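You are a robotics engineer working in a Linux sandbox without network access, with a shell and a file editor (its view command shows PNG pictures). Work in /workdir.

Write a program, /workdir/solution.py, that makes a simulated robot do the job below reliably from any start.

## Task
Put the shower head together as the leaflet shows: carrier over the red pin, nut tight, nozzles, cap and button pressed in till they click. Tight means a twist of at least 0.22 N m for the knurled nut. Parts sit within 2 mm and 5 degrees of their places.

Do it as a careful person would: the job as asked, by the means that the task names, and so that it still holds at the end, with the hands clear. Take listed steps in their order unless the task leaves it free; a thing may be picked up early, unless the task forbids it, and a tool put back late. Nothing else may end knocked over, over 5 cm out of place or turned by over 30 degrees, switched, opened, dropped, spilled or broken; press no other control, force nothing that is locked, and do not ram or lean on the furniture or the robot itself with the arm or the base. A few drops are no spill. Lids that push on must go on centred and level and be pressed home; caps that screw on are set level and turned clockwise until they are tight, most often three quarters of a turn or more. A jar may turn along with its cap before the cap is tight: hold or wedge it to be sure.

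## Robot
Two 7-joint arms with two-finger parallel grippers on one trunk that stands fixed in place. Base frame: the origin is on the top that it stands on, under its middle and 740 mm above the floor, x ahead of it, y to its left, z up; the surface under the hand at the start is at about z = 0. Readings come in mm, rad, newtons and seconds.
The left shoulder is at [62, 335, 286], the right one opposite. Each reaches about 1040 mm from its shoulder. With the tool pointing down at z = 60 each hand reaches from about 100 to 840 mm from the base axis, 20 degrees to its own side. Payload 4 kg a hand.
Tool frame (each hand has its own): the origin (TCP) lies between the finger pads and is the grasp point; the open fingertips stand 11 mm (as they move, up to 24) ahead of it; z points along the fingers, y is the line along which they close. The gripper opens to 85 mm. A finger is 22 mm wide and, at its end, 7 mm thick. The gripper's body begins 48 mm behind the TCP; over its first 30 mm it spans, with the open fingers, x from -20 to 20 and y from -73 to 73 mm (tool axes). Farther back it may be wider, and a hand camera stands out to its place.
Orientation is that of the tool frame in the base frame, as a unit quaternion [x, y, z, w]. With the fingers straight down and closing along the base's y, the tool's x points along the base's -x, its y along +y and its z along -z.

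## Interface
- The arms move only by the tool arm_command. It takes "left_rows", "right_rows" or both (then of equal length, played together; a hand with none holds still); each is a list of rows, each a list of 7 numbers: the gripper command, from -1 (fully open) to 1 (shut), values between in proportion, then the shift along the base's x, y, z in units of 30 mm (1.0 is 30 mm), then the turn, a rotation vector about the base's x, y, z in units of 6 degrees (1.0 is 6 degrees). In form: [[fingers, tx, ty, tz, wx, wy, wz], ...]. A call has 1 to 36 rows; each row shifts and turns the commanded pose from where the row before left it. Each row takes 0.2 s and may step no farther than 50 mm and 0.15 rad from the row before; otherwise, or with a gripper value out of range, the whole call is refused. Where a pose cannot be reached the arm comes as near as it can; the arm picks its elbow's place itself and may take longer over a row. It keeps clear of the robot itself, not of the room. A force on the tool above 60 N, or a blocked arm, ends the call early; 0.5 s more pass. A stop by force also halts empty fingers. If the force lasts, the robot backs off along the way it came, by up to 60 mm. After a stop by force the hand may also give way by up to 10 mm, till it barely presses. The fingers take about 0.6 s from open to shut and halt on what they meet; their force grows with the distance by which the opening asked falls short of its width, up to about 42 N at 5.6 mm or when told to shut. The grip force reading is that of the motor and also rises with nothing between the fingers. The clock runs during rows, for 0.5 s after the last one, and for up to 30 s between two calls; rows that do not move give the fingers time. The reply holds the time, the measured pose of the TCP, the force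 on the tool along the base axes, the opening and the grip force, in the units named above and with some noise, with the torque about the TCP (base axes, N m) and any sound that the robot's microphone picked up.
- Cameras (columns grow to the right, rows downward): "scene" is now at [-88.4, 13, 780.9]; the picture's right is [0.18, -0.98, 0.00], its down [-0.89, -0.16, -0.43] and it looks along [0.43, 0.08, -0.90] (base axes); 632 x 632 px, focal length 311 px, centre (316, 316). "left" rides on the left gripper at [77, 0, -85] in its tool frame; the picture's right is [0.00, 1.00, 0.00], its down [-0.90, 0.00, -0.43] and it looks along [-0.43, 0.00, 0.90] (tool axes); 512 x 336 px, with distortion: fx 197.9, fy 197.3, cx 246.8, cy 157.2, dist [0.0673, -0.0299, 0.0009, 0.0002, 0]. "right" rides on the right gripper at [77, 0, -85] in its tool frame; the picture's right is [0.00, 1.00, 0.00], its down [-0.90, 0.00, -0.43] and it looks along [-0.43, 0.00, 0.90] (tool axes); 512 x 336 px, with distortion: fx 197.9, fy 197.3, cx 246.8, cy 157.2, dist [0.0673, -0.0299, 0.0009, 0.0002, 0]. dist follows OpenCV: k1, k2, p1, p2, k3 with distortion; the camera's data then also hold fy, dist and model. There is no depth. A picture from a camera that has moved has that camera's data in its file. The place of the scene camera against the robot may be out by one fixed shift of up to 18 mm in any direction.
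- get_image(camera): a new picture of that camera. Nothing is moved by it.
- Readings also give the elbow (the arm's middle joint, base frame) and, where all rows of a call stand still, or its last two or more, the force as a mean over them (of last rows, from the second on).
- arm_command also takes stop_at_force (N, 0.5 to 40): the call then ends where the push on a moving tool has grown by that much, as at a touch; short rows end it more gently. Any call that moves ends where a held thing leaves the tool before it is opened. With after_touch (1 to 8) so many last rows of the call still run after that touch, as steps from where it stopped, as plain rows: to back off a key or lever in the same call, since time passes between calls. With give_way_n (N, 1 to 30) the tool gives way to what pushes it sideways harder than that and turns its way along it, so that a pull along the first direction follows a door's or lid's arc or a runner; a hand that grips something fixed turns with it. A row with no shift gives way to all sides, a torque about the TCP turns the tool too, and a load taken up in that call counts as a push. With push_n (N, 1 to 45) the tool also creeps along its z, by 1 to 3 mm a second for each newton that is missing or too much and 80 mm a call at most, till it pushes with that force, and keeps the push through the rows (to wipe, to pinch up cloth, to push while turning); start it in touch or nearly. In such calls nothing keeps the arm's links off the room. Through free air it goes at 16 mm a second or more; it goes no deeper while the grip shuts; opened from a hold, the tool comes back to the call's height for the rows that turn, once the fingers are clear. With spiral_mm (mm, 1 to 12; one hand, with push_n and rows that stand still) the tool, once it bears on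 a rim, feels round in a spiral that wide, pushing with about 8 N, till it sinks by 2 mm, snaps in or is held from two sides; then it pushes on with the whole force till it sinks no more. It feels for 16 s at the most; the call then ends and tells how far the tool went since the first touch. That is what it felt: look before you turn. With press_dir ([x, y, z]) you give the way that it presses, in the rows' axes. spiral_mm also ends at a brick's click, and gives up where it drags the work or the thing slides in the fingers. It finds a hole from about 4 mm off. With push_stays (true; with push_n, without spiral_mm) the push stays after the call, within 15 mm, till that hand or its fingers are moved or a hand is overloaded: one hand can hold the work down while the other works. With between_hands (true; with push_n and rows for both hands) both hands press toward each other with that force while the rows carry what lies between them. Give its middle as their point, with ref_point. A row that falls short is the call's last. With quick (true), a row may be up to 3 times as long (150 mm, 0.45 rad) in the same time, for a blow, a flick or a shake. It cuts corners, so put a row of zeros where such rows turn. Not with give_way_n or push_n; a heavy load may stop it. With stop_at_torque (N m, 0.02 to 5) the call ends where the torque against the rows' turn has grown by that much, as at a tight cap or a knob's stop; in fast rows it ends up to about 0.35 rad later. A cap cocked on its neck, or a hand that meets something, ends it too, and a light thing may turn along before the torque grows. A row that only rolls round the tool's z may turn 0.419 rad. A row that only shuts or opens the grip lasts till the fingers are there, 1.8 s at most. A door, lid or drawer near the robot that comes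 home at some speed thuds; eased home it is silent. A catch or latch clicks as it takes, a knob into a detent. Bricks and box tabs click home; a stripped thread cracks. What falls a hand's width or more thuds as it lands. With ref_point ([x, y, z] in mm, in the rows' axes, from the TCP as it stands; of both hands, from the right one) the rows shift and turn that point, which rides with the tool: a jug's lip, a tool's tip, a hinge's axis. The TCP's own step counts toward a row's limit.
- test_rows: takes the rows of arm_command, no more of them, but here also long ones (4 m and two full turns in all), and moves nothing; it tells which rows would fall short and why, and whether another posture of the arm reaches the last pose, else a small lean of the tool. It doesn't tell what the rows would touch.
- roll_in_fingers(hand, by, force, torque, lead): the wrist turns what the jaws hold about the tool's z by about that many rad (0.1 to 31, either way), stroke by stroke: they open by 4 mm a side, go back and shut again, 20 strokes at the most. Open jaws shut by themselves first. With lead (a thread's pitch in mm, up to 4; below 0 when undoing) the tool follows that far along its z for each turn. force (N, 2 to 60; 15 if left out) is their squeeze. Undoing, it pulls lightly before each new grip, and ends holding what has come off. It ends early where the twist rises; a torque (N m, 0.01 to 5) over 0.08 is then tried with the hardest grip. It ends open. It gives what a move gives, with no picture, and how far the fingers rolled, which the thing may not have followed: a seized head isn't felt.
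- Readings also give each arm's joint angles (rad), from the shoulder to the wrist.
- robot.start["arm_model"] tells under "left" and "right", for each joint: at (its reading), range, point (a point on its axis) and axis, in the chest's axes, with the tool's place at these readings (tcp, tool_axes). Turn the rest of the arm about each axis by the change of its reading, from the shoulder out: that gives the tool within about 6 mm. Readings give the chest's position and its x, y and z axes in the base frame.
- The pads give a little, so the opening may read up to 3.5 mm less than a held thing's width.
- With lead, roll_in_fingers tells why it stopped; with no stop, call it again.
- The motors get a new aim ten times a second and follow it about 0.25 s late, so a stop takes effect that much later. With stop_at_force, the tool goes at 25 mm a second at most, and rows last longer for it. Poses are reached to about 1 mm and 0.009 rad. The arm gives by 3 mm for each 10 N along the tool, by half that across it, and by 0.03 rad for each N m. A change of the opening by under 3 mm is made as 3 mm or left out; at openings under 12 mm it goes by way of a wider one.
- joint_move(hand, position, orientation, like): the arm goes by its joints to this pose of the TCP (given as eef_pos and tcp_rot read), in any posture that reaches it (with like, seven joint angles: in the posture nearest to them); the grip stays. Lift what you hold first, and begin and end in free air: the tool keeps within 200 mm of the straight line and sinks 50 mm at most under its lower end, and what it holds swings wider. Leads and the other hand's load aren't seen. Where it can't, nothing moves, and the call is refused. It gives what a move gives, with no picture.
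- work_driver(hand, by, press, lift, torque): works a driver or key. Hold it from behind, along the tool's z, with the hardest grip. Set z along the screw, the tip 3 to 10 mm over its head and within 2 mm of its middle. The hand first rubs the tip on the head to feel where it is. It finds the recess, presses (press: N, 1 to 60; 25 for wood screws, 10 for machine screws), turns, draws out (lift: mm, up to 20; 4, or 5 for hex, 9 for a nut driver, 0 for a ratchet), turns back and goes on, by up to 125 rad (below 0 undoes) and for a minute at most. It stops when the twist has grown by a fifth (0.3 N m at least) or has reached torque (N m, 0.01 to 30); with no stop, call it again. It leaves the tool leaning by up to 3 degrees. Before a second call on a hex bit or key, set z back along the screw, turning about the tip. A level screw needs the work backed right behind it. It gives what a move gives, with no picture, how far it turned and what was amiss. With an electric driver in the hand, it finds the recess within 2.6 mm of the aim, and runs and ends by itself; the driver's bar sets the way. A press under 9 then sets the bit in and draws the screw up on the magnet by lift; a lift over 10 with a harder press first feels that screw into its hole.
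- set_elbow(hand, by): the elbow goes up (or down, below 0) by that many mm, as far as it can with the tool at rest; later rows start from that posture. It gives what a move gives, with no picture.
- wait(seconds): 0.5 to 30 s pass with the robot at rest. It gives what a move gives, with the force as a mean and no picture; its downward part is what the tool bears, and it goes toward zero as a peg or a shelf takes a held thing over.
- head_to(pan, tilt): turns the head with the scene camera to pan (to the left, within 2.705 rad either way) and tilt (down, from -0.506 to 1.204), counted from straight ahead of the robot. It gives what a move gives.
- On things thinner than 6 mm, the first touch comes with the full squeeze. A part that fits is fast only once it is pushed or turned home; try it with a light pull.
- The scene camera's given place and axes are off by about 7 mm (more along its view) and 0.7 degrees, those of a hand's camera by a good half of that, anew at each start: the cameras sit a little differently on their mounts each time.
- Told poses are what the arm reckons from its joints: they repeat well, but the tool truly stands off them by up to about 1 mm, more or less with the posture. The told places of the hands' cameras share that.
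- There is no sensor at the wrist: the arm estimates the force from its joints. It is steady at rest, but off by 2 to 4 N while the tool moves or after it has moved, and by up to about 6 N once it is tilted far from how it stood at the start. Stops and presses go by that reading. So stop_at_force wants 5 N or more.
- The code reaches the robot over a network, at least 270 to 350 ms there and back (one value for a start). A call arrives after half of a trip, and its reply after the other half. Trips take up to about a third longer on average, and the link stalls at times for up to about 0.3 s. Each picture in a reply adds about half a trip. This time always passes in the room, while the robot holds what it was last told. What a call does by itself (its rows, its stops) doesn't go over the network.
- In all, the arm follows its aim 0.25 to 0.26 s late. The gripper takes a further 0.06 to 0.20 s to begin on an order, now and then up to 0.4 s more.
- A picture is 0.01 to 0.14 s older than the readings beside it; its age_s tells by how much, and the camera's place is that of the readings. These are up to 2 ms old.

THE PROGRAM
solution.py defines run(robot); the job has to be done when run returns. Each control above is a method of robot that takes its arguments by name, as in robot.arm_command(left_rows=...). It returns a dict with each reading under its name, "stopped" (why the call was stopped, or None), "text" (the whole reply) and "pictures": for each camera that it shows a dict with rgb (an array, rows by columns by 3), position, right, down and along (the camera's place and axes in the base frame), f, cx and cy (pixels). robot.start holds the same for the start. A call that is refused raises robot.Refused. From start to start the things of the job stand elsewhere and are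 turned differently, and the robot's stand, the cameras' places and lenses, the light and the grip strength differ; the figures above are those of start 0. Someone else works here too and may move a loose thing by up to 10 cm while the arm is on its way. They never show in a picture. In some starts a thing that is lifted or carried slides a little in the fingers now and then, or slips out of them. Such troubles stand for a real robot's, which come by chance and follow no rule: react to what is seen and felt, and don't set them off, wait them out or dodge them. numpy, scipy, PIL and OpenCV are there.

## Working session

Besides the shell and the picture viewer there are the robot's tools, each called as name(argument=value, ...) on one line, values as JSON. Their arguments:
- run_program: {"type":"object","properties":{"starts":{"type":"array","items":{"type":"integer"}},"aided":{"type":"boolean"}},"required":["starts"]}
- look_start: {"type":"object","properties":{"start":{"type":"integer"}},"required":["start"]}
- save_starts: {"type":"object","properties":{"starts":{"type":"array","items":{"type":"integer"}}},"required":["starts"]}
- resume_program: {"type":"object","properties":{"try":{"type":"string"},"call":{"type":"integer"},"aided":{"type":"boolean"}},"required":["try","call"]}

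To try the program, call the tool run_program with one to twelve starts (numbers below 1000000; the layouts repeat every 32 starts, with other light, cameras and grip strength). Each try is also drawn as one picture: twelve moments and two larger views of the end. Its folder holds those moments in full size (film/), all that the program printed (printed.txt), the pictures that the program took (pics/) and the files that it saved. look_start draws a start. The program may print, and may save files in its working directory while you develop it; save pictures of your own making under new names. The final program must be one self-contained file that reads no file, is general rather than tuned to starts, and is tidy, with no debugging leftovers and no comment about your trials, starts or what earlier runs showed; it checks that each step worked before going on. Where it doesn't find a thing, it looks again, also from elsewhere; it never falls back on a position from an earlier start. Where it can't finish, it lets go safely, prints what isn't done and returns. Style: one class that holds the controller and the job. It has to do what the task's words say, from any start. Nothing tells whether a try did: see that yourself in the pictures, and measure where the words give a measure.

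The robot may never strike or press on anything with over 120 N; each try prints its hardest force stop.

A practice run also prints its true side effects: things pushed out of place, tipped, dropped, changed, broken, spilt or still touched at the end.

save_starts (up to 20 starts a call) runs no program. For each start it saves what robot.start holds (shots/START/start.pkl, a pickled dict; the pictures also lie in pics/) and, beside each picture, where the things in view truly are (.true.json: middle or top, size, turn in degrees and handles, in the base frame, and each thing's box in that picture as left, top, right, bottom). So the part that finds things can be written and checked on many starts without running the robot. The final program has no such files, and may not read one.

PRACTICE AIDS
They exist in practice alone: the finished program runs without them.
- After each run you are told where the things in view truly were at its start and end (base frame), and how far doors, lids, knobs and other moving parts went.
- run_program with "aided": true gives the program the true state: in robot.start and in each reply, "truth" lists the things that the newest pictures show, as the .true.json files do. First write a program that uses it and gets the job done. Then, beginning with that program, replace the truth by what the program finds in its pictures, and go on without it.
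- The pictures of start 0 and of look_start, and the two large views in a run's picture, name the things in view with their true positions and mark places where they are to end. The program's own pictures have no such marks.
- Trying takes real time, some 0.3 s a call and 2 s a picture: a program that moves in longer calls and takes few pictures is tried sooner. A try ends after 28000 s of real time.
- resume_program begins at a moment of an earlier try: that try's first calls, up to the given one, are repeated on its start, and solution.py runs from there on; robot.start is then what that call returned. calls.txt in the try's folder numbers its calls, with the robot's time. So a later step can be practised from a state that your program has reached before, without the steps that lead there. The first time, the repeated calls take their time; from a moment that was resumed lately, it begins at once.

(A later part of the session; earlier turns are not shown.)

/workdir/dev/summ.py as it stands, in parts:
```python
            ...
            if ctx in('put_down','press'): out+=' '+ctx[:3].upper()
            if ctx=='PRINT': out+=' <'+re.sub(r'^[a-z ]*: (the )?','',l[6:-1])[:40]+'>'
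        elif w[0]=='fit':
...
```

View /workdir/dev/ends55.png

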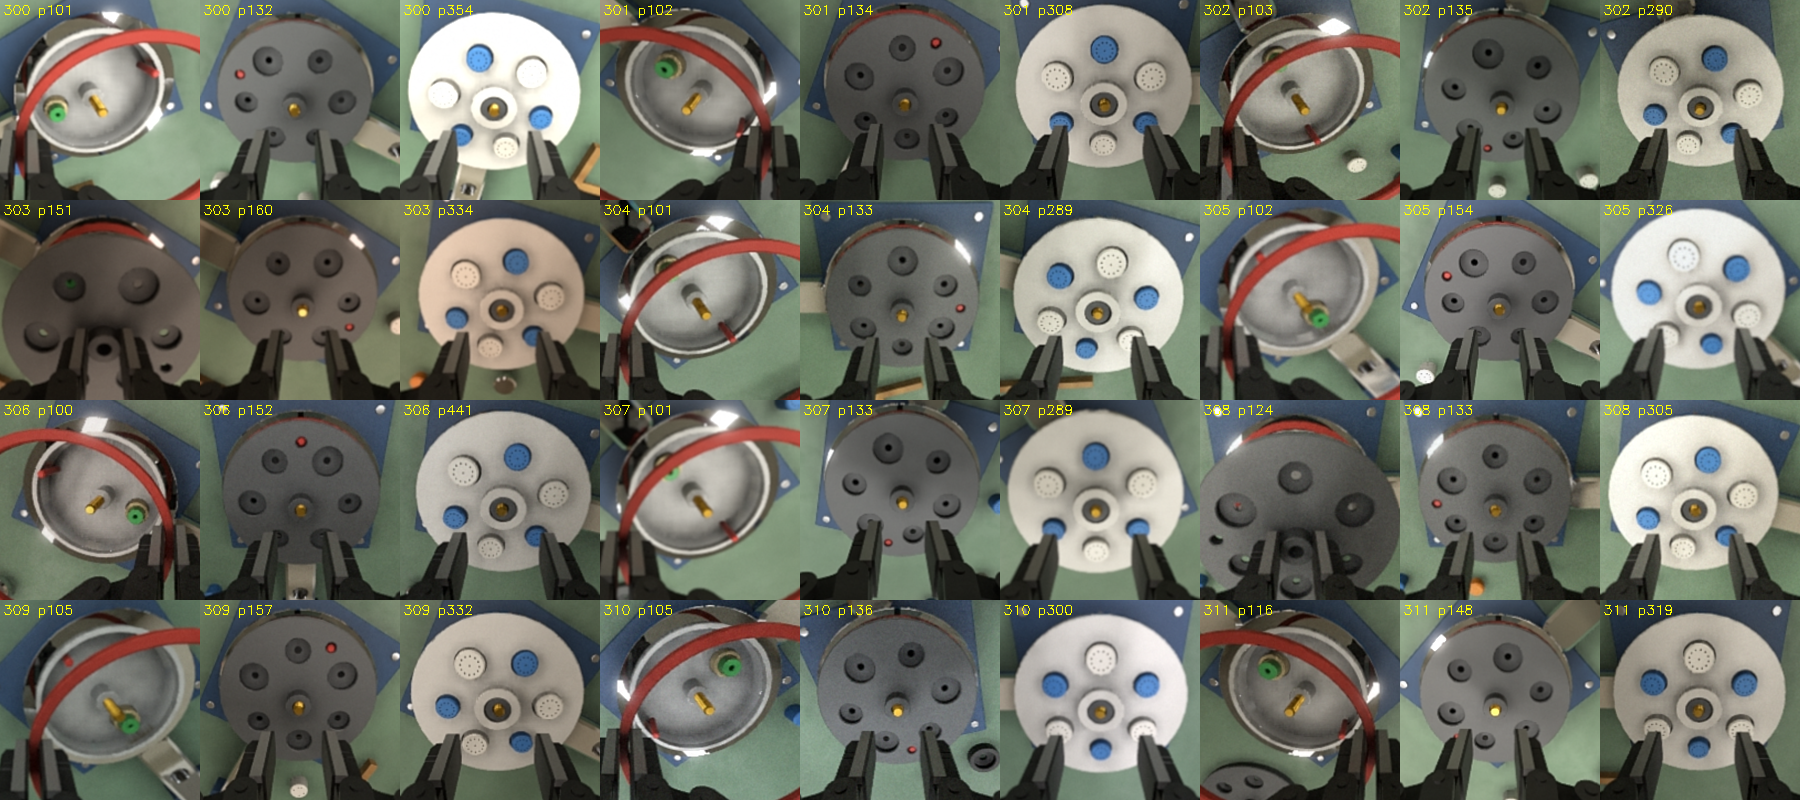

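View /workdir/dev/ends56.png

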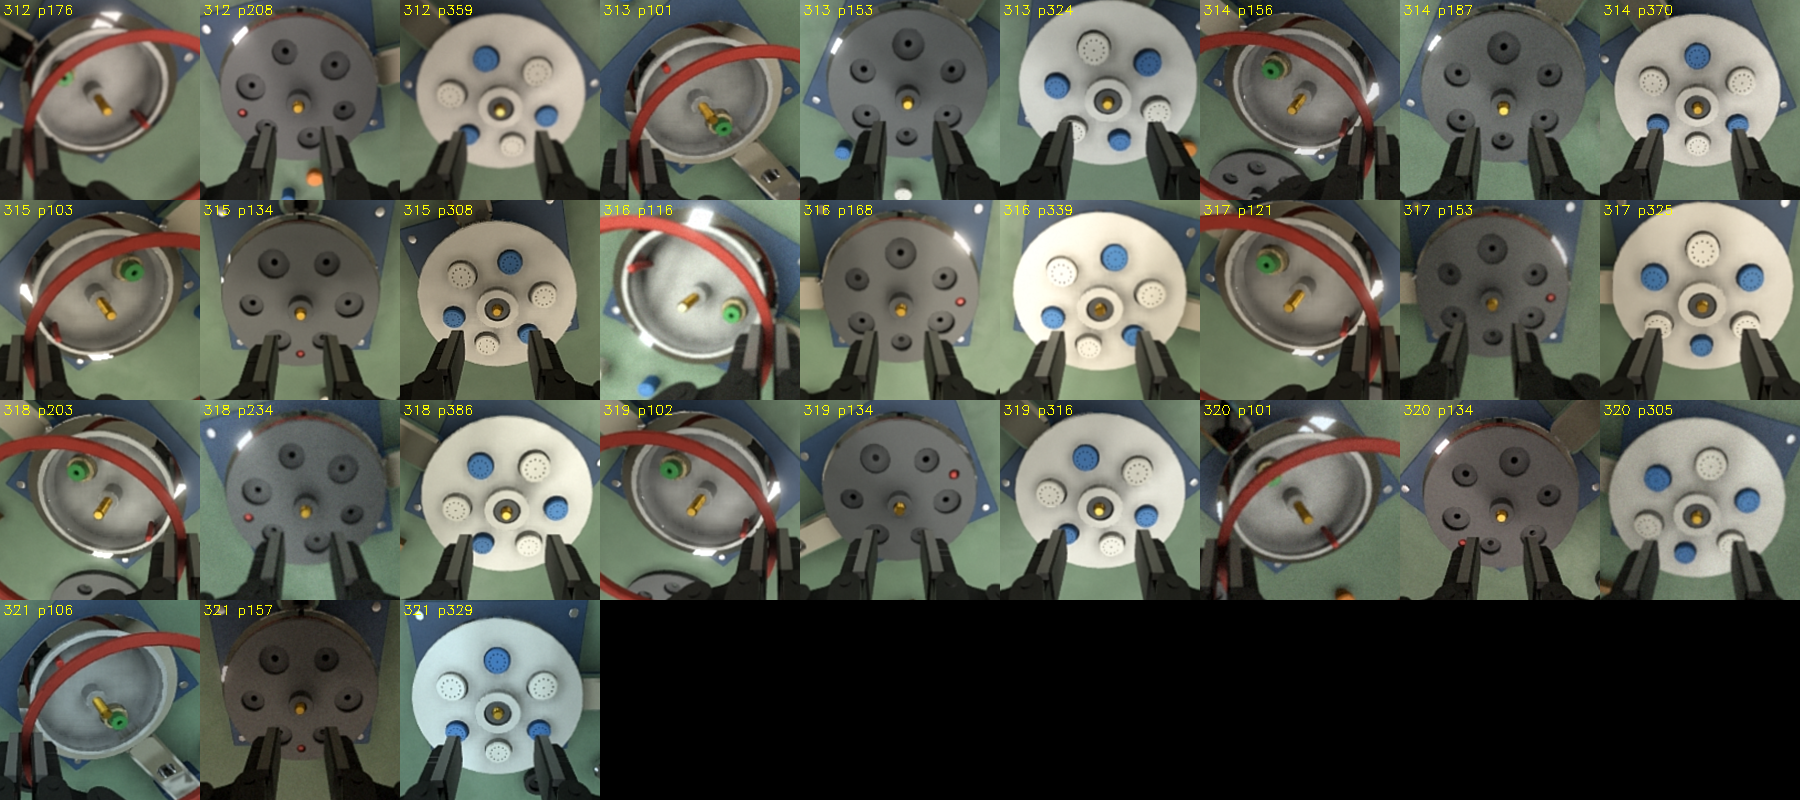

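run_program(starts=[322,323,324,325,326,327,328,329,330,331])

```text
start 322: the program ran to its end; ended at 909 s after 415 calls; force stops 0; side effects: none; picture: runs/057_start322/film.png
truly, at the start (base frame, mm): water filter middle [503.0, 64.0, 10.0], turned -94.0 degrees; sealing ring middle [454.0, 209.0, 15.0], turned -95.0 degrees; nozzle carrier middle [228.0, 324.0, 11.0], turned 157.0 degrees; spray face middle [458.0, 376.0, 14.0], turned -5.0 degrees; rain nozzle middle [248.0, -155.0, 9.0], turned 30.0 degrees; jet nozzle middle [431.0, 83.0, 9.0], turned -95.0 degrees; rain nozzle middle [194.0, 21.0, 9.0], turned -44.0 degrees; jet nozzle middle [530.0, -268.0, 9.0], turned 97.0 degrees; rain nozzle middle [208.0, -355.0, 9.0], turned -17.0 degrees; jet nozzle middle [159.0, -311.0, 9.0], turned 140.0 degrees; knurled nut middle [262.0, -420.0, 6.0], turned -94.0 degrees; trim cap middle [394.0, -183.0, 7.0], turned -78.0 degrees; mode button middle [249.0, -249.0, 8.0], turned 148.0 degrees; ring rest middle [454.0, 209.0, 6.0], turned -95.0 degrees; leaflet middle [663.0, 67.0, 133.0], turned -87.0 degrees
truly, at the end (base frame, mm): spray face middle [315.0, 0.0, 54.0], turned -90.0 degrees; rain nozzle middle [279.0, 20.0, 58.0], turned -15.0 degrees; jet nozzle middle [314.0, 41.0, 58.0], turned -96.0 degrees; rain nozzle middle [349.0, 21.0, 58.0], turned -117.0 degrees; rain nozzle middle [315.0, -39.0, 58.0], turned 103.0 degrees; jet nozzle middle [349.0, -19.0, 58.0], turned 93.0 degrees; knurled nut middle [315.0, 0.0, 74.0], turned -12.0 degrees; trim cap middle [315.0, 0.0, 81.0], turned -48.0 degrees; mode button middle [433.0, 0.0, 40.0], turned 178.0 degrees
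jet nozzle: it slipped out of the fingers
The shower head is put together.

start 323: the program ran to its end; ended at 734 s after 344 calls; force stops 0; side effects: none; picture: runs/057_start323/film.png
truly, at the start (base frame, mm): water filter middle [328.0, -161.0, 10.0], turned 84.0 degrees; flow limiter middle [447.0, -321.0, 7.0], turned 1.0 degrees; sealing ring middle [465.0, 202.0, 15.0], turned -83.0 degrees; nozzle carrier middle [251.0, 252.0, 11.0], turned -154.0 degrees; spray face middle [523.0, 397.0, 14.0], turned 132.0 degrees; rain nozzle middle [155.0, -167.0, 9.0], turned 141.0 degrees; jet nozzle middle [213.0, -53.0, 9.0], turned -132.0 degrees; rain nozzle middle [397.0, -70.0, 9.0], turned 84.0 degrees; jet nozzle middle [197.0, 95.0, 9.0], turned -158.0 degrees; rain nozzle middle [421.0, -208.0, 9.0], turned -43.0 degrees; jet nozzle middle [179.0, 0.0, 9.0], turned 76.0 degrees; knurled nut middle [344.0, -72.0, 6.0], turned -176.0 degrees; trim cap middle [464.0, -89.0, 7.0], turned -100.0 degrees; mode button middle [299.0, -383.0, 8.0], turned -41.0 degrees; ring rest middle [465.0, 202.0, 6.0], turned -83.0 degrees; leaflet middle [681.0, -40.0, 133.0], turned -97.0 degrees
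truly, at the end (base frame, mm): spray face middle [314.0, 50.0, 54.0], turned 30.0 degrees; rain nozzle middle [314.0, 11.0, 58.0], turned -145.0 degrees; jet nozzle middle [314.0, 91.0, 58.0], turned -29.0 degrees; rain nozzle middle [349.0, 71.0, 58.0], turned -127.0 degrees; jet nozzle middle [280.0, 31.0, 58.0], turned 142.0 degrees; rain nozzle middle [280.0, 71.0, 58.0], turned -104.0 degrees; jet nozzle middle [349.0, 31.0, 58.0], turned 16.0 degrees; knurled nut middle [315.0, 50.0, 74.0], turned -142.0 degrees; trim cap middle [315.0, 50.0, 81.0], turned -100.0 degrees; mode button middle [433.0, 50.0, 41.0], turned 7.0 degrees
filter: the filter has moved
spray face: the spray face is not where it was seen
The shower head is put together.

start 324: the program ran to its end; ended at 880 s after 393 calls; force stops 0; side effects: none; picture: runs/057_start324/film.png
truly, at the start (base frame, mm): water filter middle [522.0, -91.0, 10.0], turned 58.0 degrees; flow limiter middle [119.0, -193.0, 7.0], turned 103.0 degrees; sealing ring middle [442.0, 219.0, 15.0], turned -101.0 degrees; nozzle carrier middle [209.0, 179.0, 11.0], turned 49.0 degrees; spray face middle [304.0, 415.0, 14.0], turned -168.0 degrees; rain nozzle middle [279.0, -200.0, 9.0], turned -48.0 degrees; jet nozzle middle [143.0, -139.0, 9.0], turned -164.0 degrees; rain nozzle middle [234.0, -302.0, 9.0], turned -2.0 degrees; jet nozzle middle [194.0, -90.0, 9.0], turned -96.0 degrees; rain nozzle middle [254.0, -115.0, 9.0], turned -84.0 degrees; jet nozzle middle [322.0, -265.0, 9.0], turned -161.0 degrees; knurled nut middle [285.0, -335.0, 6.0], turned 11.0 degrees; trim cap middle [442.0, 57.0, 7.0], turned 51.0 degrees; mode button middle [512.0, -140.0, 8.0], turned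 -170.0 degrees; ring rest middle [442.0, 219.0, 6.0], turned -101.0 degrees; leaflet middle [660.0, -30.0, 133.0], turned -92.0 degrees
truly, at the end (base frame, mm): spray face middle [314.0, 1.0, 54.0], turned 30.0 degrees; rain nozzle middle [279.0, 20.0, 58.0], turned -91.0 degrees; jet nozzle middle [280.0, -20.0, 58.0], turned 135.0 degrees; rain nozzle middle [315.0, -39.0, 58.0], turned 74.0 degrees; jet nozzle middle [314.0, 41.0, 58.0], turned -96.0 degrees; rain nozzle middle [349.0, 21.0, 58.0], turned -39.0 degrees; jet nozzle middle [349.0, -19.0, 58.0], turned -18.0 degrees; knurled nut middle [315.0, 0.0, 74.0], turned 49.0 degrees; trim cap middle [315.0, 0.0, 82.0], turned 96.0 degrees; mode button middle [433.0, 0.0, 40.0], turned -35.0 degrees
jet nozzle: it slipped out of the fingers
spray face: it slipped out of the fingers
The shower head is put together.

start 325: the program ran to its end; ended at 784 s after 379 calls; force stops 0; side effects: none; picture: runs/057_start325/film.png
truly, at the start (base frame, mm): water filter middle [433.0, 70.0, 10.0], turned 160.0 degrees; flow limiter middle [546.0, -76.0, 7.0], turned -93.0 degrees; sealing ring middle [763.0, -105.0, 15.0], turned 180.0 degrees; nozzle carrier middle [773.0, 70.0, 11.0], turned -147.0 degrees; spray face middle [986.0, -47.0, 14.0], turned 117.0 degrees; rain nozzle middle [218.0, 78.0, 9.0], turned 111.0 degrees; jet nozzle middle [420.0, 178.0, 9.0], turned 69.0 degrees; rain nozzle middle [334.0, 132.0, 9.0], turned 100.0 degrees; jet nozzle middle [645.0, 184.0, 9.0], turned 90.0 degrees; rain nozzle middle [304.0, -54.0, 9.0], turned -119.0 degrees; jet nozzle middle [451.0, 10.0, 9.0], turned -134.0 degrees; knurled nut middle [455.0, -111.0, 6.0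], turned 152.0 degrees; trim cap middle [301.0, -178.0, 7.0], turned -49.0 degrees; mode button middle [350.0, -73.0, 8.0], turned -40.0 degrees; leaflet middle [615.0, -306.0, 133.0], turned -176.0 degrees
truly, at the end (base frame, mm): sealing ring middle [599.0, 35.0, 43.0], turned 135.0 degrees; spray face middle [599.0, 35.0, 54.0], turned -180.0 degrees; rain nozzle middle [560.0, 35.0, 58.0], turned 51.0 degrees; jet nozzle middle [580.0, 1.0, 58.0], turned 8.0 degrees; rain nozzle middle [620.0, 70.0, 58.0], turned 40.0 degrees; jet nozzle middle [580.0, 70.0, 58.0], turned -149.0 degrees; rain nozzle middle [620.0, 1.0, 58.0], turned -44.0 degrees; jet nozzle middle [640.0, 35.0, 58.0], turned -133.0 degrees; knurled nut middle [600.0, 35.0, 74.0], turned 127.0 degrees; trim cap middle [600.0, 35.0, 82.0], turned -49.0 degrees; mode button middle [600.0, -83.0, 40.0], turned -40.0 degrees
limiter: the fingers did not get the limiter
spray face: it slipped out of the fingers
The shower head is put together.

start 326: the program ran to its end; ended at 685 s after 328 calls; force stops 0; side effects: none; picture: runs/057_start326/film.png
truly, at the start (base frame, mm): water filter middle [473.0, 22.0, 10.0], turned 66.0 degrees; flow limiter middle [463.0, -192.0, 7.0], turned -31.0 degrees; sealing ring middle [434.0, 300.0, 15.0], turned -94.0 degrees; nozzle carrier middle [263.0, 307.0, 11.0], turned -96.0 degrees; spray face middle [365.0, 489.0, 14.0], turned -71.0 degrees; rain nozzle middle [87.0, 59.0, 9.0], turned -171.0 degrees; jet nozzle middle [171.0, 48.0, 9.0], turned 116.0 degrees; rain nozzle middle [245.0, -164.0, 9.0], turned 170.0 degrees; jet nozzle middle [380.0, -173.0, 9.0], turned -154.0 degrees; rain nozzle middle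 [166.0, -226.0, 9.0], turned 0.0 degrees; jet nozzle middle [377.0, -274.0, 9.0], turned 7.0 degrees; knurled nut middle [316.0, -117.0, 6.0], turned -137.0 degrees; trim cap middle [415.0, -76.0, 7.0], turned 41.0 degrees; mode button middle [438.0, 146.0, 8.0], turned -12.0 degrees; ring rest middle [434.0, 300.0, 6.0], turned -94.0 degrees; leaflet middle [658.0, 226.0, 133.0], turned -93.0 degrees
truly, at the end (base frame, mm): nozzle carrier middle [315.0, 99.0, 57.0], turned -90.0 degrees; spray face middle [314.0, 100.0, 54.0], turned -90.0 degrees; rain nozzle middle [349.0, 119.0, 58.0], turned -101.0 degrees; jet nozzle middle [315.0, 139.0, 58.0], turned 117.0 degrees; rain nozzle middle [280.0, 119.0, 58.0], turned 124.0 degrees; jet nozzle middle [280.0, 79.0, 58.0], turned 147.0 degrees; rain nozzle middle [315.0, 59.0, 58.0], turned 77.0 degrees; jet nozzle middle [349.0, 79.0, 58.0], turned -67.0 degrees; knurled nut middle [315.0, 100.0, 74.0], turned 154.0 degrees; trim cap middle [315.0, 100.0, 81.0], turned 41.0 degrees; mode button middle [433.0, 100.0, 40.0], turned 49.0 degrees
The shower head is put together.

start 327: the program ran to its end; ended at 822 s after 416 calls; force stops 0; side effects: none; picture: runs/057_start327/film.png
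truly, at the start (base frame, mm): water filter middle [529.0, -88.0, 10.0], turned 100.0 degrees; flow limiter middle [446.0, 74.0, 7.0], turned 151.0 degrees; sealing ring middle [462.0, 171.0, 15.0], turned -90.0 degrees; nozzle carrier middle [140.0, 143.0, 11.0], turned 35.0 degrees; spray face middle [380.0, 346.0, 14.0], turned 23.0 degrees; rain nozzle middle [327.0, -312.0, 9.0], turned 177.0 degrees; jet nozzle middle [212.0, 26.0, 9.0], turned -123.0 degrees; rain nozzle middle [328.0, -153.0, 9.0], turned 166.0 degrees; jet nozzle middle [435.0, -62.0, 9.0], turned 5.0 degrees; rain nozzle middle [268.0, -146.0, 9.0], turned 94.0 degrees; jet nozzle middle [238.0, -395.0, 9.0], turned -167.0 degrees; knurled nut middle [89.0, -221.0, 6.0], turned -82.0 degrees; trim cap middle [472.0, -138.0, 7.0], turned 15.0 degrees; mode button middle [387.0, -391.0, 8.0], turned 43.0 degrees; ring rest middle [462.0, 171.0, 6.0], turned -90.0 degrees; leaflet middle [693.0, -58.0, 133.0], turned -90.0 degrees
truly, at the end (base frame, mm): spray face middle [315.0, 0.0, 54.0], turned -90.0 degrees; rain nozzle middle [315.0, -40.0, 58.0], turned 117.0 degrees; jet nozzle middle [315.0, 40.0, 58.0], turned -123.0 degrees; rain nozzle middle [280.0, 20.0, 58.0], turned 123.0 degrees; jet nozzle middle [280.0, -20.0, 58.0], turned 36.0 degrees; rain nozzle middle [349.0, 20.0, 58.0], turned -101.0 degrees; jet nozzle middle [349.0, -20.0, 58.0], turned -82.0 degrees; knurled nut middle [315.0, 0.0, 74.0], turned -79.0 degrees; trim cap middle [315.0, 0.0, 81.0], turned 14.0 degrees; mode button middle [433.0, 0.0, 40.0], turned 102.0 degrees
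jet nozzle: it slipped out of the fingers
spray face: it slipped out of the fingers
spray face: it slipped out of the fingers
The shower head is put together.

start 328: the program ran to its end; ended at 705 s after 346 calls; force stops 0; side effects: none; picture: runs/057_start328/film.png
truly, at the start (base frame, mm): water filter middle [494.0, -128.0, 10.0], turned -79.0 degrees; flow limiter middle [286.0, -29.0, 7.0], turned 43.0 degrees; sealing ring middle [776.0, -69.0, 15.0], turned -172.0 degrees; nozzle carrier middle [783.0, 114.0, 11.0], turned -152.0 degrees; spray face middle [1004.0, -14.0, 14.0], turned -93.0 degrees; rain nozzle middle [329.0, -4.0, 9.0], turned -91.0 degrees; jet nozzle middle [620.0, 155.0, 9.0], turned 114.0 degrees; rain nozzle middle [206.0, -45.0, 9.0], turned 163.0 degrees; jet nozzle middle [325.0, 142.0, 9.0], turned 40.0 degrees; rain nozzle middle [429.0, -22.0, 9.0], turned -56.0 degrees; jet nozzle middle [441.0, -108.0, 9.0], turned -2.0 degrees; knurled nut middle [483.0, 149.0, 6.0], turned 63.0 degrees; trim cap middle [409.0, 36.0, 7.0], turned -19.0 degrees; mode button middle [323.0, 199.0, 8.0], turned 33.0 degrees; leaflet middle [672.0, -284.0, 133.0], turned -175.0 degrees
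truly, at the end (base frame, mm): spray face middle [600.0, 35.0, 54.0], turned 59.0 degrees; rain nozzle middle [619.0, 1.0, 58.0], turned -17.0 degrees; jet nozzle middle [639.0, 35.0, 58.0], turned 114.0 degrees; rain nozzle middle [559.0, 36.0, 58.0], turned 102.0 degrees; jet nozzle middle [579.0, 1.0, 58.0], turned -19.0 degrees; rain nozzle middle [620.0, 70.0, 58.0], turned -117.0 degrees; jet nozzle middle [580.0, 70.0, 58.0], turned 118.0 degrees; knurled nut middle [600.0, 35.0, 74.0], turned 4.0 degrees; trim cap middle [600.0, 35.0, 82.0], turned -4.0 degrees; mode button middle [600.0, -83.0, 40.0], turned 34.0 degrees
The shower head is put together.

start 329: the program ran to its end; ended at 748 s after 349 calls; force stops 0; side effects: none; picture: runs/057_start329/film.png
truly, at the start (base frame, mm): water filter middle [222.0, -73.0, 10.0], turned -173.0 degrees; flow limiter middle [427.0, -167.0, 7.0], turned 159.0 degrees; sealing ring middle [451.0, 234.0, 15.0], turned -100.0 degrees; nozzle carrier middle [252.0, 415.0, 11.0], turned -177.0 degrees; spray face middle [477.0, 414.0, 14.0], turned 165.0 degrees; rain nozzle middle [172.0, -345.0, 9.0], turned 89.0 degrees; jet nozzle middle [256.0, 225.0, 9.0], turned -163.0 degrees; rain nozzle middle [260.0, -198.0, 9.0], turned -143.0 degrees; jet nozzle middle [510.0, -2.0, 9.0], turned -105.0 degrees; rain nozzle middle [147.0, 165.0, 9.0], turned -140.0 degrees; jet nozzle middle [353.0, -180.0, 9.0], turned 152.0 degrees; knurled nut middle [169.0, -97.0, 6.0], turned 32.0 degrees; trim cap middle [337.0, -351.0, 7.0], turned -110.0 degrees; mode button middle [133.0, -193.0, 8.0], turned -86.0 degrees; ring rest middle [451.0, 234.0, 6.0], turned -100.0 degrees; leaflet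 middle [679.0, 27.0, 133.0], turned -82.0 degrees
truly, at the end (base frame, mm): spray face middle [314.0, 50.0, 54.0], turned 150.0 degrees; rain nozzle middle [315.0, 10.0, 58.0], turned 172.0 degrees; jet nozzle middle [280.0, 30.0, 58.0], turned -118.0 degrees; rain nozzle middle [349.0, 70.0, 58.0], turned -128.0 degrees; jet nozzle middle [314.0, 90.0, 58.0], turned -13.0 degrees; rain nozzle middle [280.0, 70.0, 58.0], turned -154.0 degrees; jet nozzle middle [349.0, 30.0, 58.0], turned 94.0 degrees; knurled nut middle [315.0, 50.0, 74.0], turned -25.0 degrees; trim cap middle [315.0, 50.0, 81.0], turned -49.0 degrees; mode button middle [433.0, 50.0, 40.0], turned -57.0 degrees
The shower head is put together.

start 330: the program ran to its end; ended at 634 s after 325 calls; force stops 0; side effects: none; picture: runs/057_start330/film.png
truly, at the start (base frame, mm): water filter middle [433.0, 154.0, 10.0], turned -101.0 degrees; flow limiter middle [262.0, -175.0, 7.0], turned 18.0 degrees; sealing ring middle [398.0, 277.0, 15.0], turned -128.0 degrees; nozzle carrier middle [208.0, 292.0, 11.0], turned -167.0 degrees; spray face middle [325.0, 499.0, 14.0], turned -143.0 degrees; rain nozzle middle [161.0, -53.0, 9.0], turned 47.0 degrees; jet nozzle middle [137.0, 101.0, 9.0], turned 161.0 degrees; rain nozzle middle [128.0, 55.0, 9.0], turned 89.0 degrees; jet nozzle middle [264.0, -55.0, 9.0], turned 112.0 degrees; rain nozzle middle [467.0, 6.0, 9.0], turned 11.0 degrees; jet nozzle middle [405.0, -118.0, 9.0], turned 176.0 degrees; knurled nut middle [228.0, -124.0, 6.0], turned 32.0 degrees; trim cap middle [399.0, -7.0, 7.0], turned -143.0 degrees; mode button middle [301.0, -192.0, 8.0], turned -136.0 degrees; ring rest middle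 [398.0, 277.0, 6.0], turned -128.0 degrees; leaflet middle [624.0, 70.0, 133.0], turned -94.0 degrees
truly, at the end (base frame, mm): spray face middle [265.0, 100.0, 54.0], turned 150.0 degrees; rain nozzle middle [265.0, 60.0, 58.0], turned -12.0 degrees; jet nozzle middle [230.0, 80.0, 58.0], turned -170.0 degrees; rain nozzle middle [300.0, 119.0, 58.0], turned 86.0 degrees; jet nozzle middle [266.0, 140.0, 58.0], turned 111.0 degrees; rain nozzle middle [231.0, 120.0, 58.0], turned -25.0 degrees; jet nozzle middle [300.0, 79.0, 58.0], turned 116.0 degrees; knurled nut middle [265.0, 100.0, 74.0], turned 7.0 degrees; trim cap middle [265.0, 100.0, 81.0], turned -144.0 degrees; mode button middle [383.0, 100.0, 40.0], turned -122.0 degrees
rain nozzle: the fingers did not get the rain nozzle
The shower head is put together.

start 331: the program ran to its end; ended at 651 s after 313 calls; force stops 0; side effects: none; picture: runs/057_start331/film.png
truly, at the start (base frame, mm): water filter middle [274.0, -74.0, 10.0], turned -102.0 degrees; sealing ring middle [450.0, 265.0, 15.0], turned -102.0 degrees; nozzle carrier middle [159.0, 142.0, 11.0], turned -156.0 degrees; spray face middle [470.0, 469.0, 14.0], turned 38.0 degrees; rain nozzle middle [308.0, -327.0, 9.0], turned -89.0 degrees; jet nozzle middle [300.0, -22.0, 9.0], turned -28.0 degrees; rain nozzle middle [376.0, -251.0, 9.0], turned -40.0 degrees; jet nozzle middle [229.0, -24.0, 9.0], turned -140.0 degrees; rain nozzle middle [528.0, 3.0, 9.0], turned -73.0 degrees; jet nozzle middle [460.0, 57.0, 9.0], turned -138.0 degrees; knurled nut middle [407.0, -41.0, 6.0], turned 94.0 degrees; trim cap middle [248.0, -150.0, 7.0], turned 103.0 degrees; mode button middle [414.0,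 52.0, 8.0], turned -101.0 degrees; ring rest middle [450.0, 265.0, 6.0], turned -102.0 degrees; leaflet middle [664.0, 48.0, 133.0], turned -91.0 degrees
truly, at the end (base frame, mm): nozzle carrier middle [314.0, 100.0, 57.0], turned -90.0 degrees; spray face middle [314.0, 101.0, 54.0], turned 30.0 degrees; rain nozzle middle [315.0, 60.0, 58.0], turned -14.0 degrees; jet nozzle middle [314.0, 140.0, 58.0], turned 32.0 degrees; rain nozzle middle [280.0, 120.0, 58.0], turned -100.0 degrees; jet nozzle middle [349.0, 80.0, 58.0], turned 160.0 degrees; rain nozzle middle [349.0, 120.0, 58.0], turned -133.0 degrees; jet nozzle middle [280.0, 80.0, 58.0], turned -93.0 degrees; knurled nut middle [315.0, 100.0, 74.0], turned 16.0 degrees; trim cap middle [315.0, 100.0, 81.0], turned 133.0 degrees; mode button middle [433.0, 100.0, 40.0], turned -131.0 degrees
The shower head is put together.
```

```bash
cd /workdir && python3 dev/v_final.py "range(322,332)" dev/ends57.png "{322:(315,0),323:(315,50),324:(315,0),325:(600,35),326:(315,100),327:(315,0),328:(600,35),329:(315,50),330:(265,100),331:(315,100)}"; cmp solution.py dev/final_055.py && cmp solution.py runs/057_start331/solution.py && echo same; cat runs/05[567]_start*/printed.txt | sed 's/^[a-z ]*: //; s/the \(jet nozzle\|rain nozzle\|filter\|limiter\|button\|spray face\)/X/' | sort | uniq -c; grep -l slipped runs/05[567]_start*/printed.txt | wc -l
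```

```text
same
     32 The shower head is put together.
      1 X cannot be reached
      2 X has moved
      3 X is not where it was seen
     10 it slipped out of the fingers
      6 the fingers did not get X
7
```

View /workdir/dev/ends57.png

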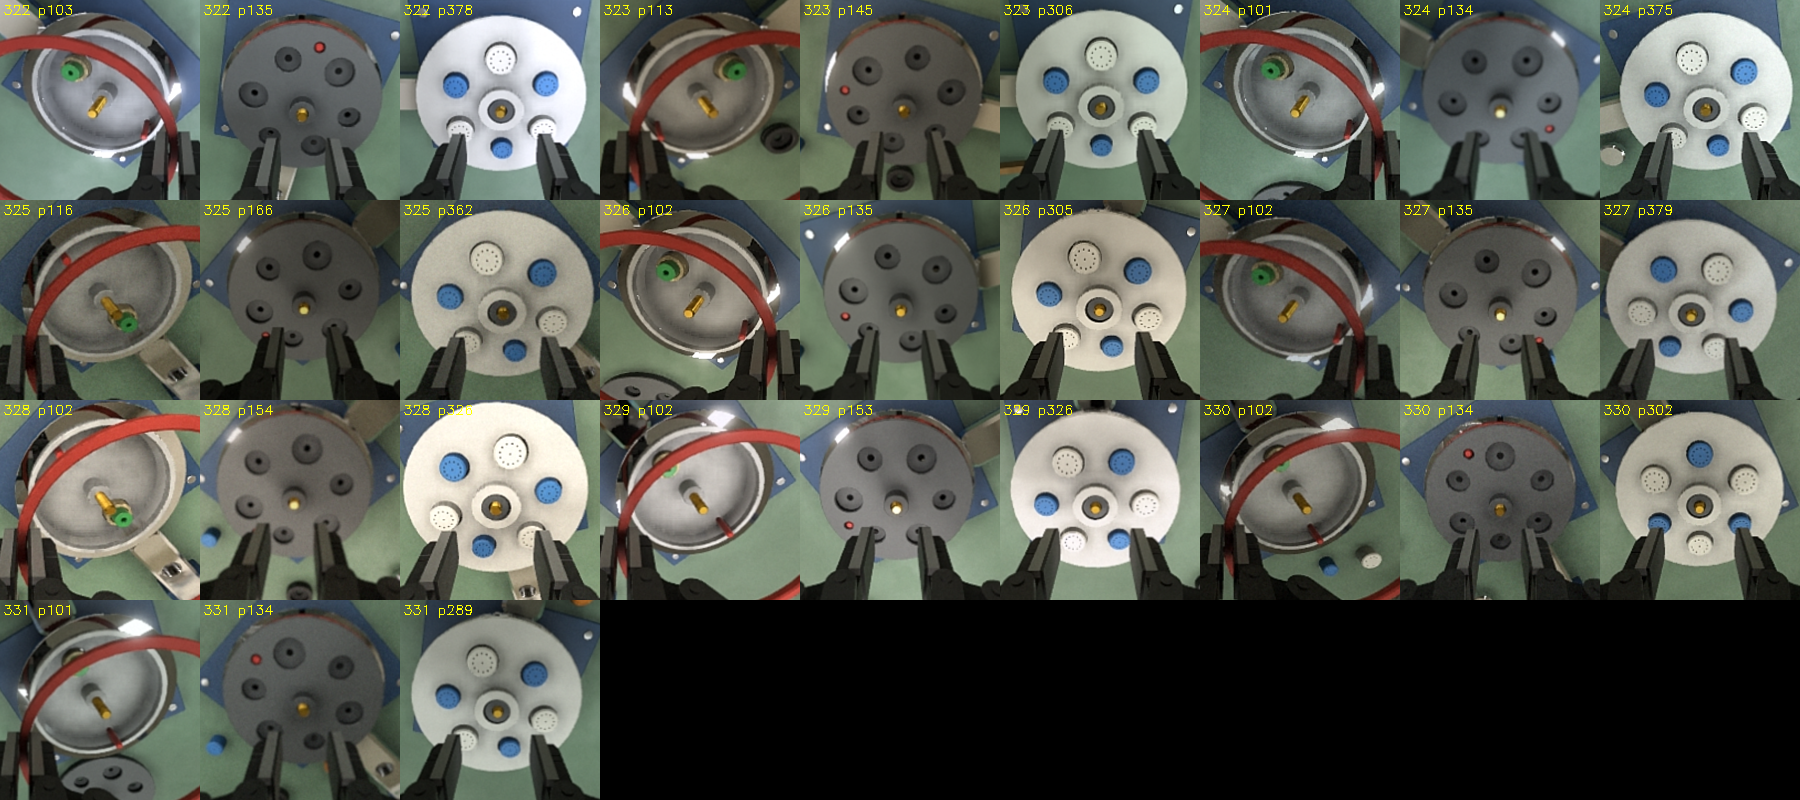

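View /workdir/runs/057_start327/film.png

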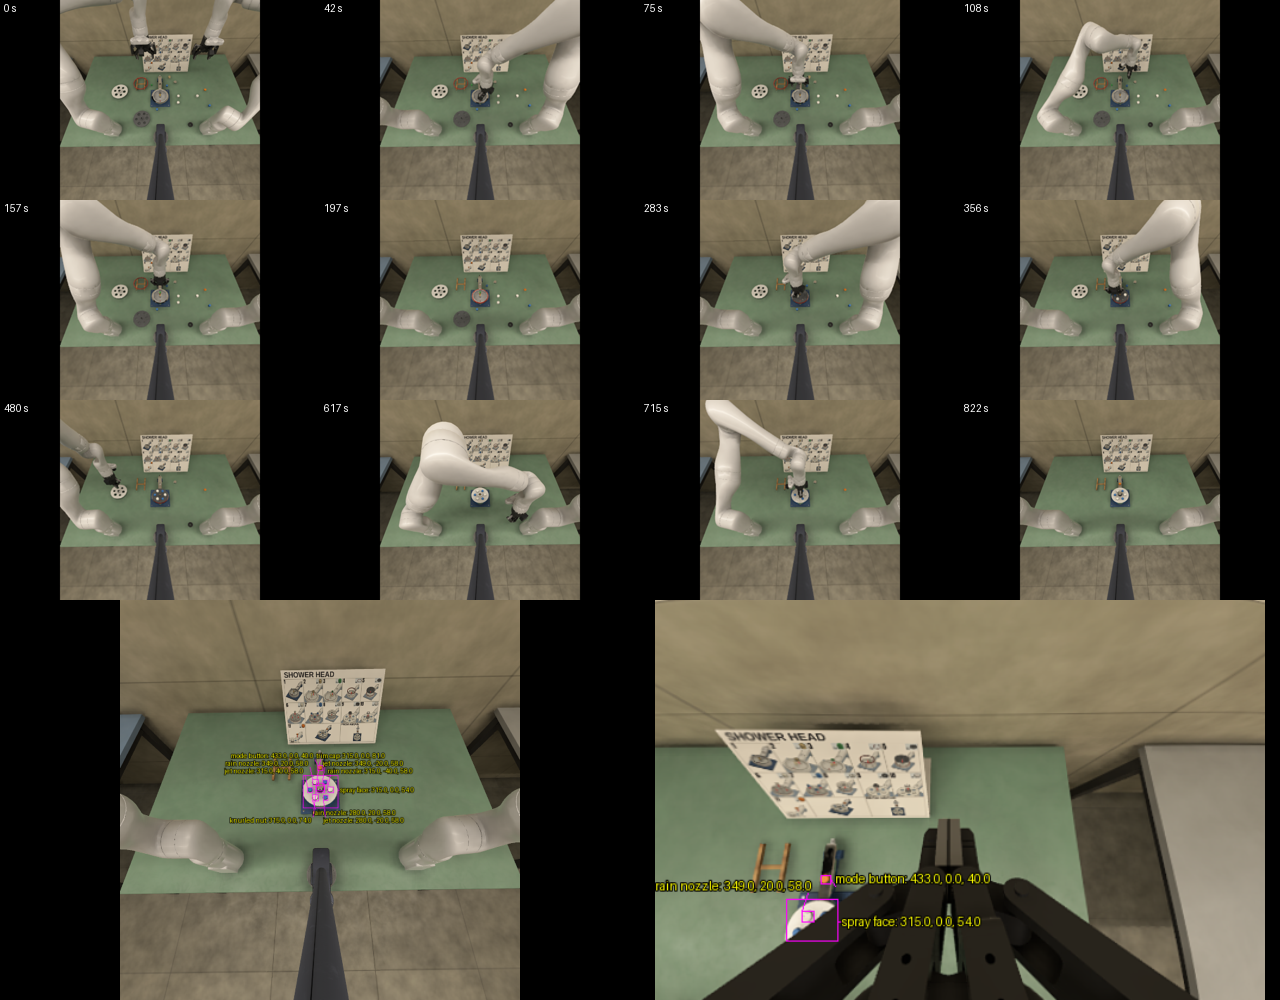

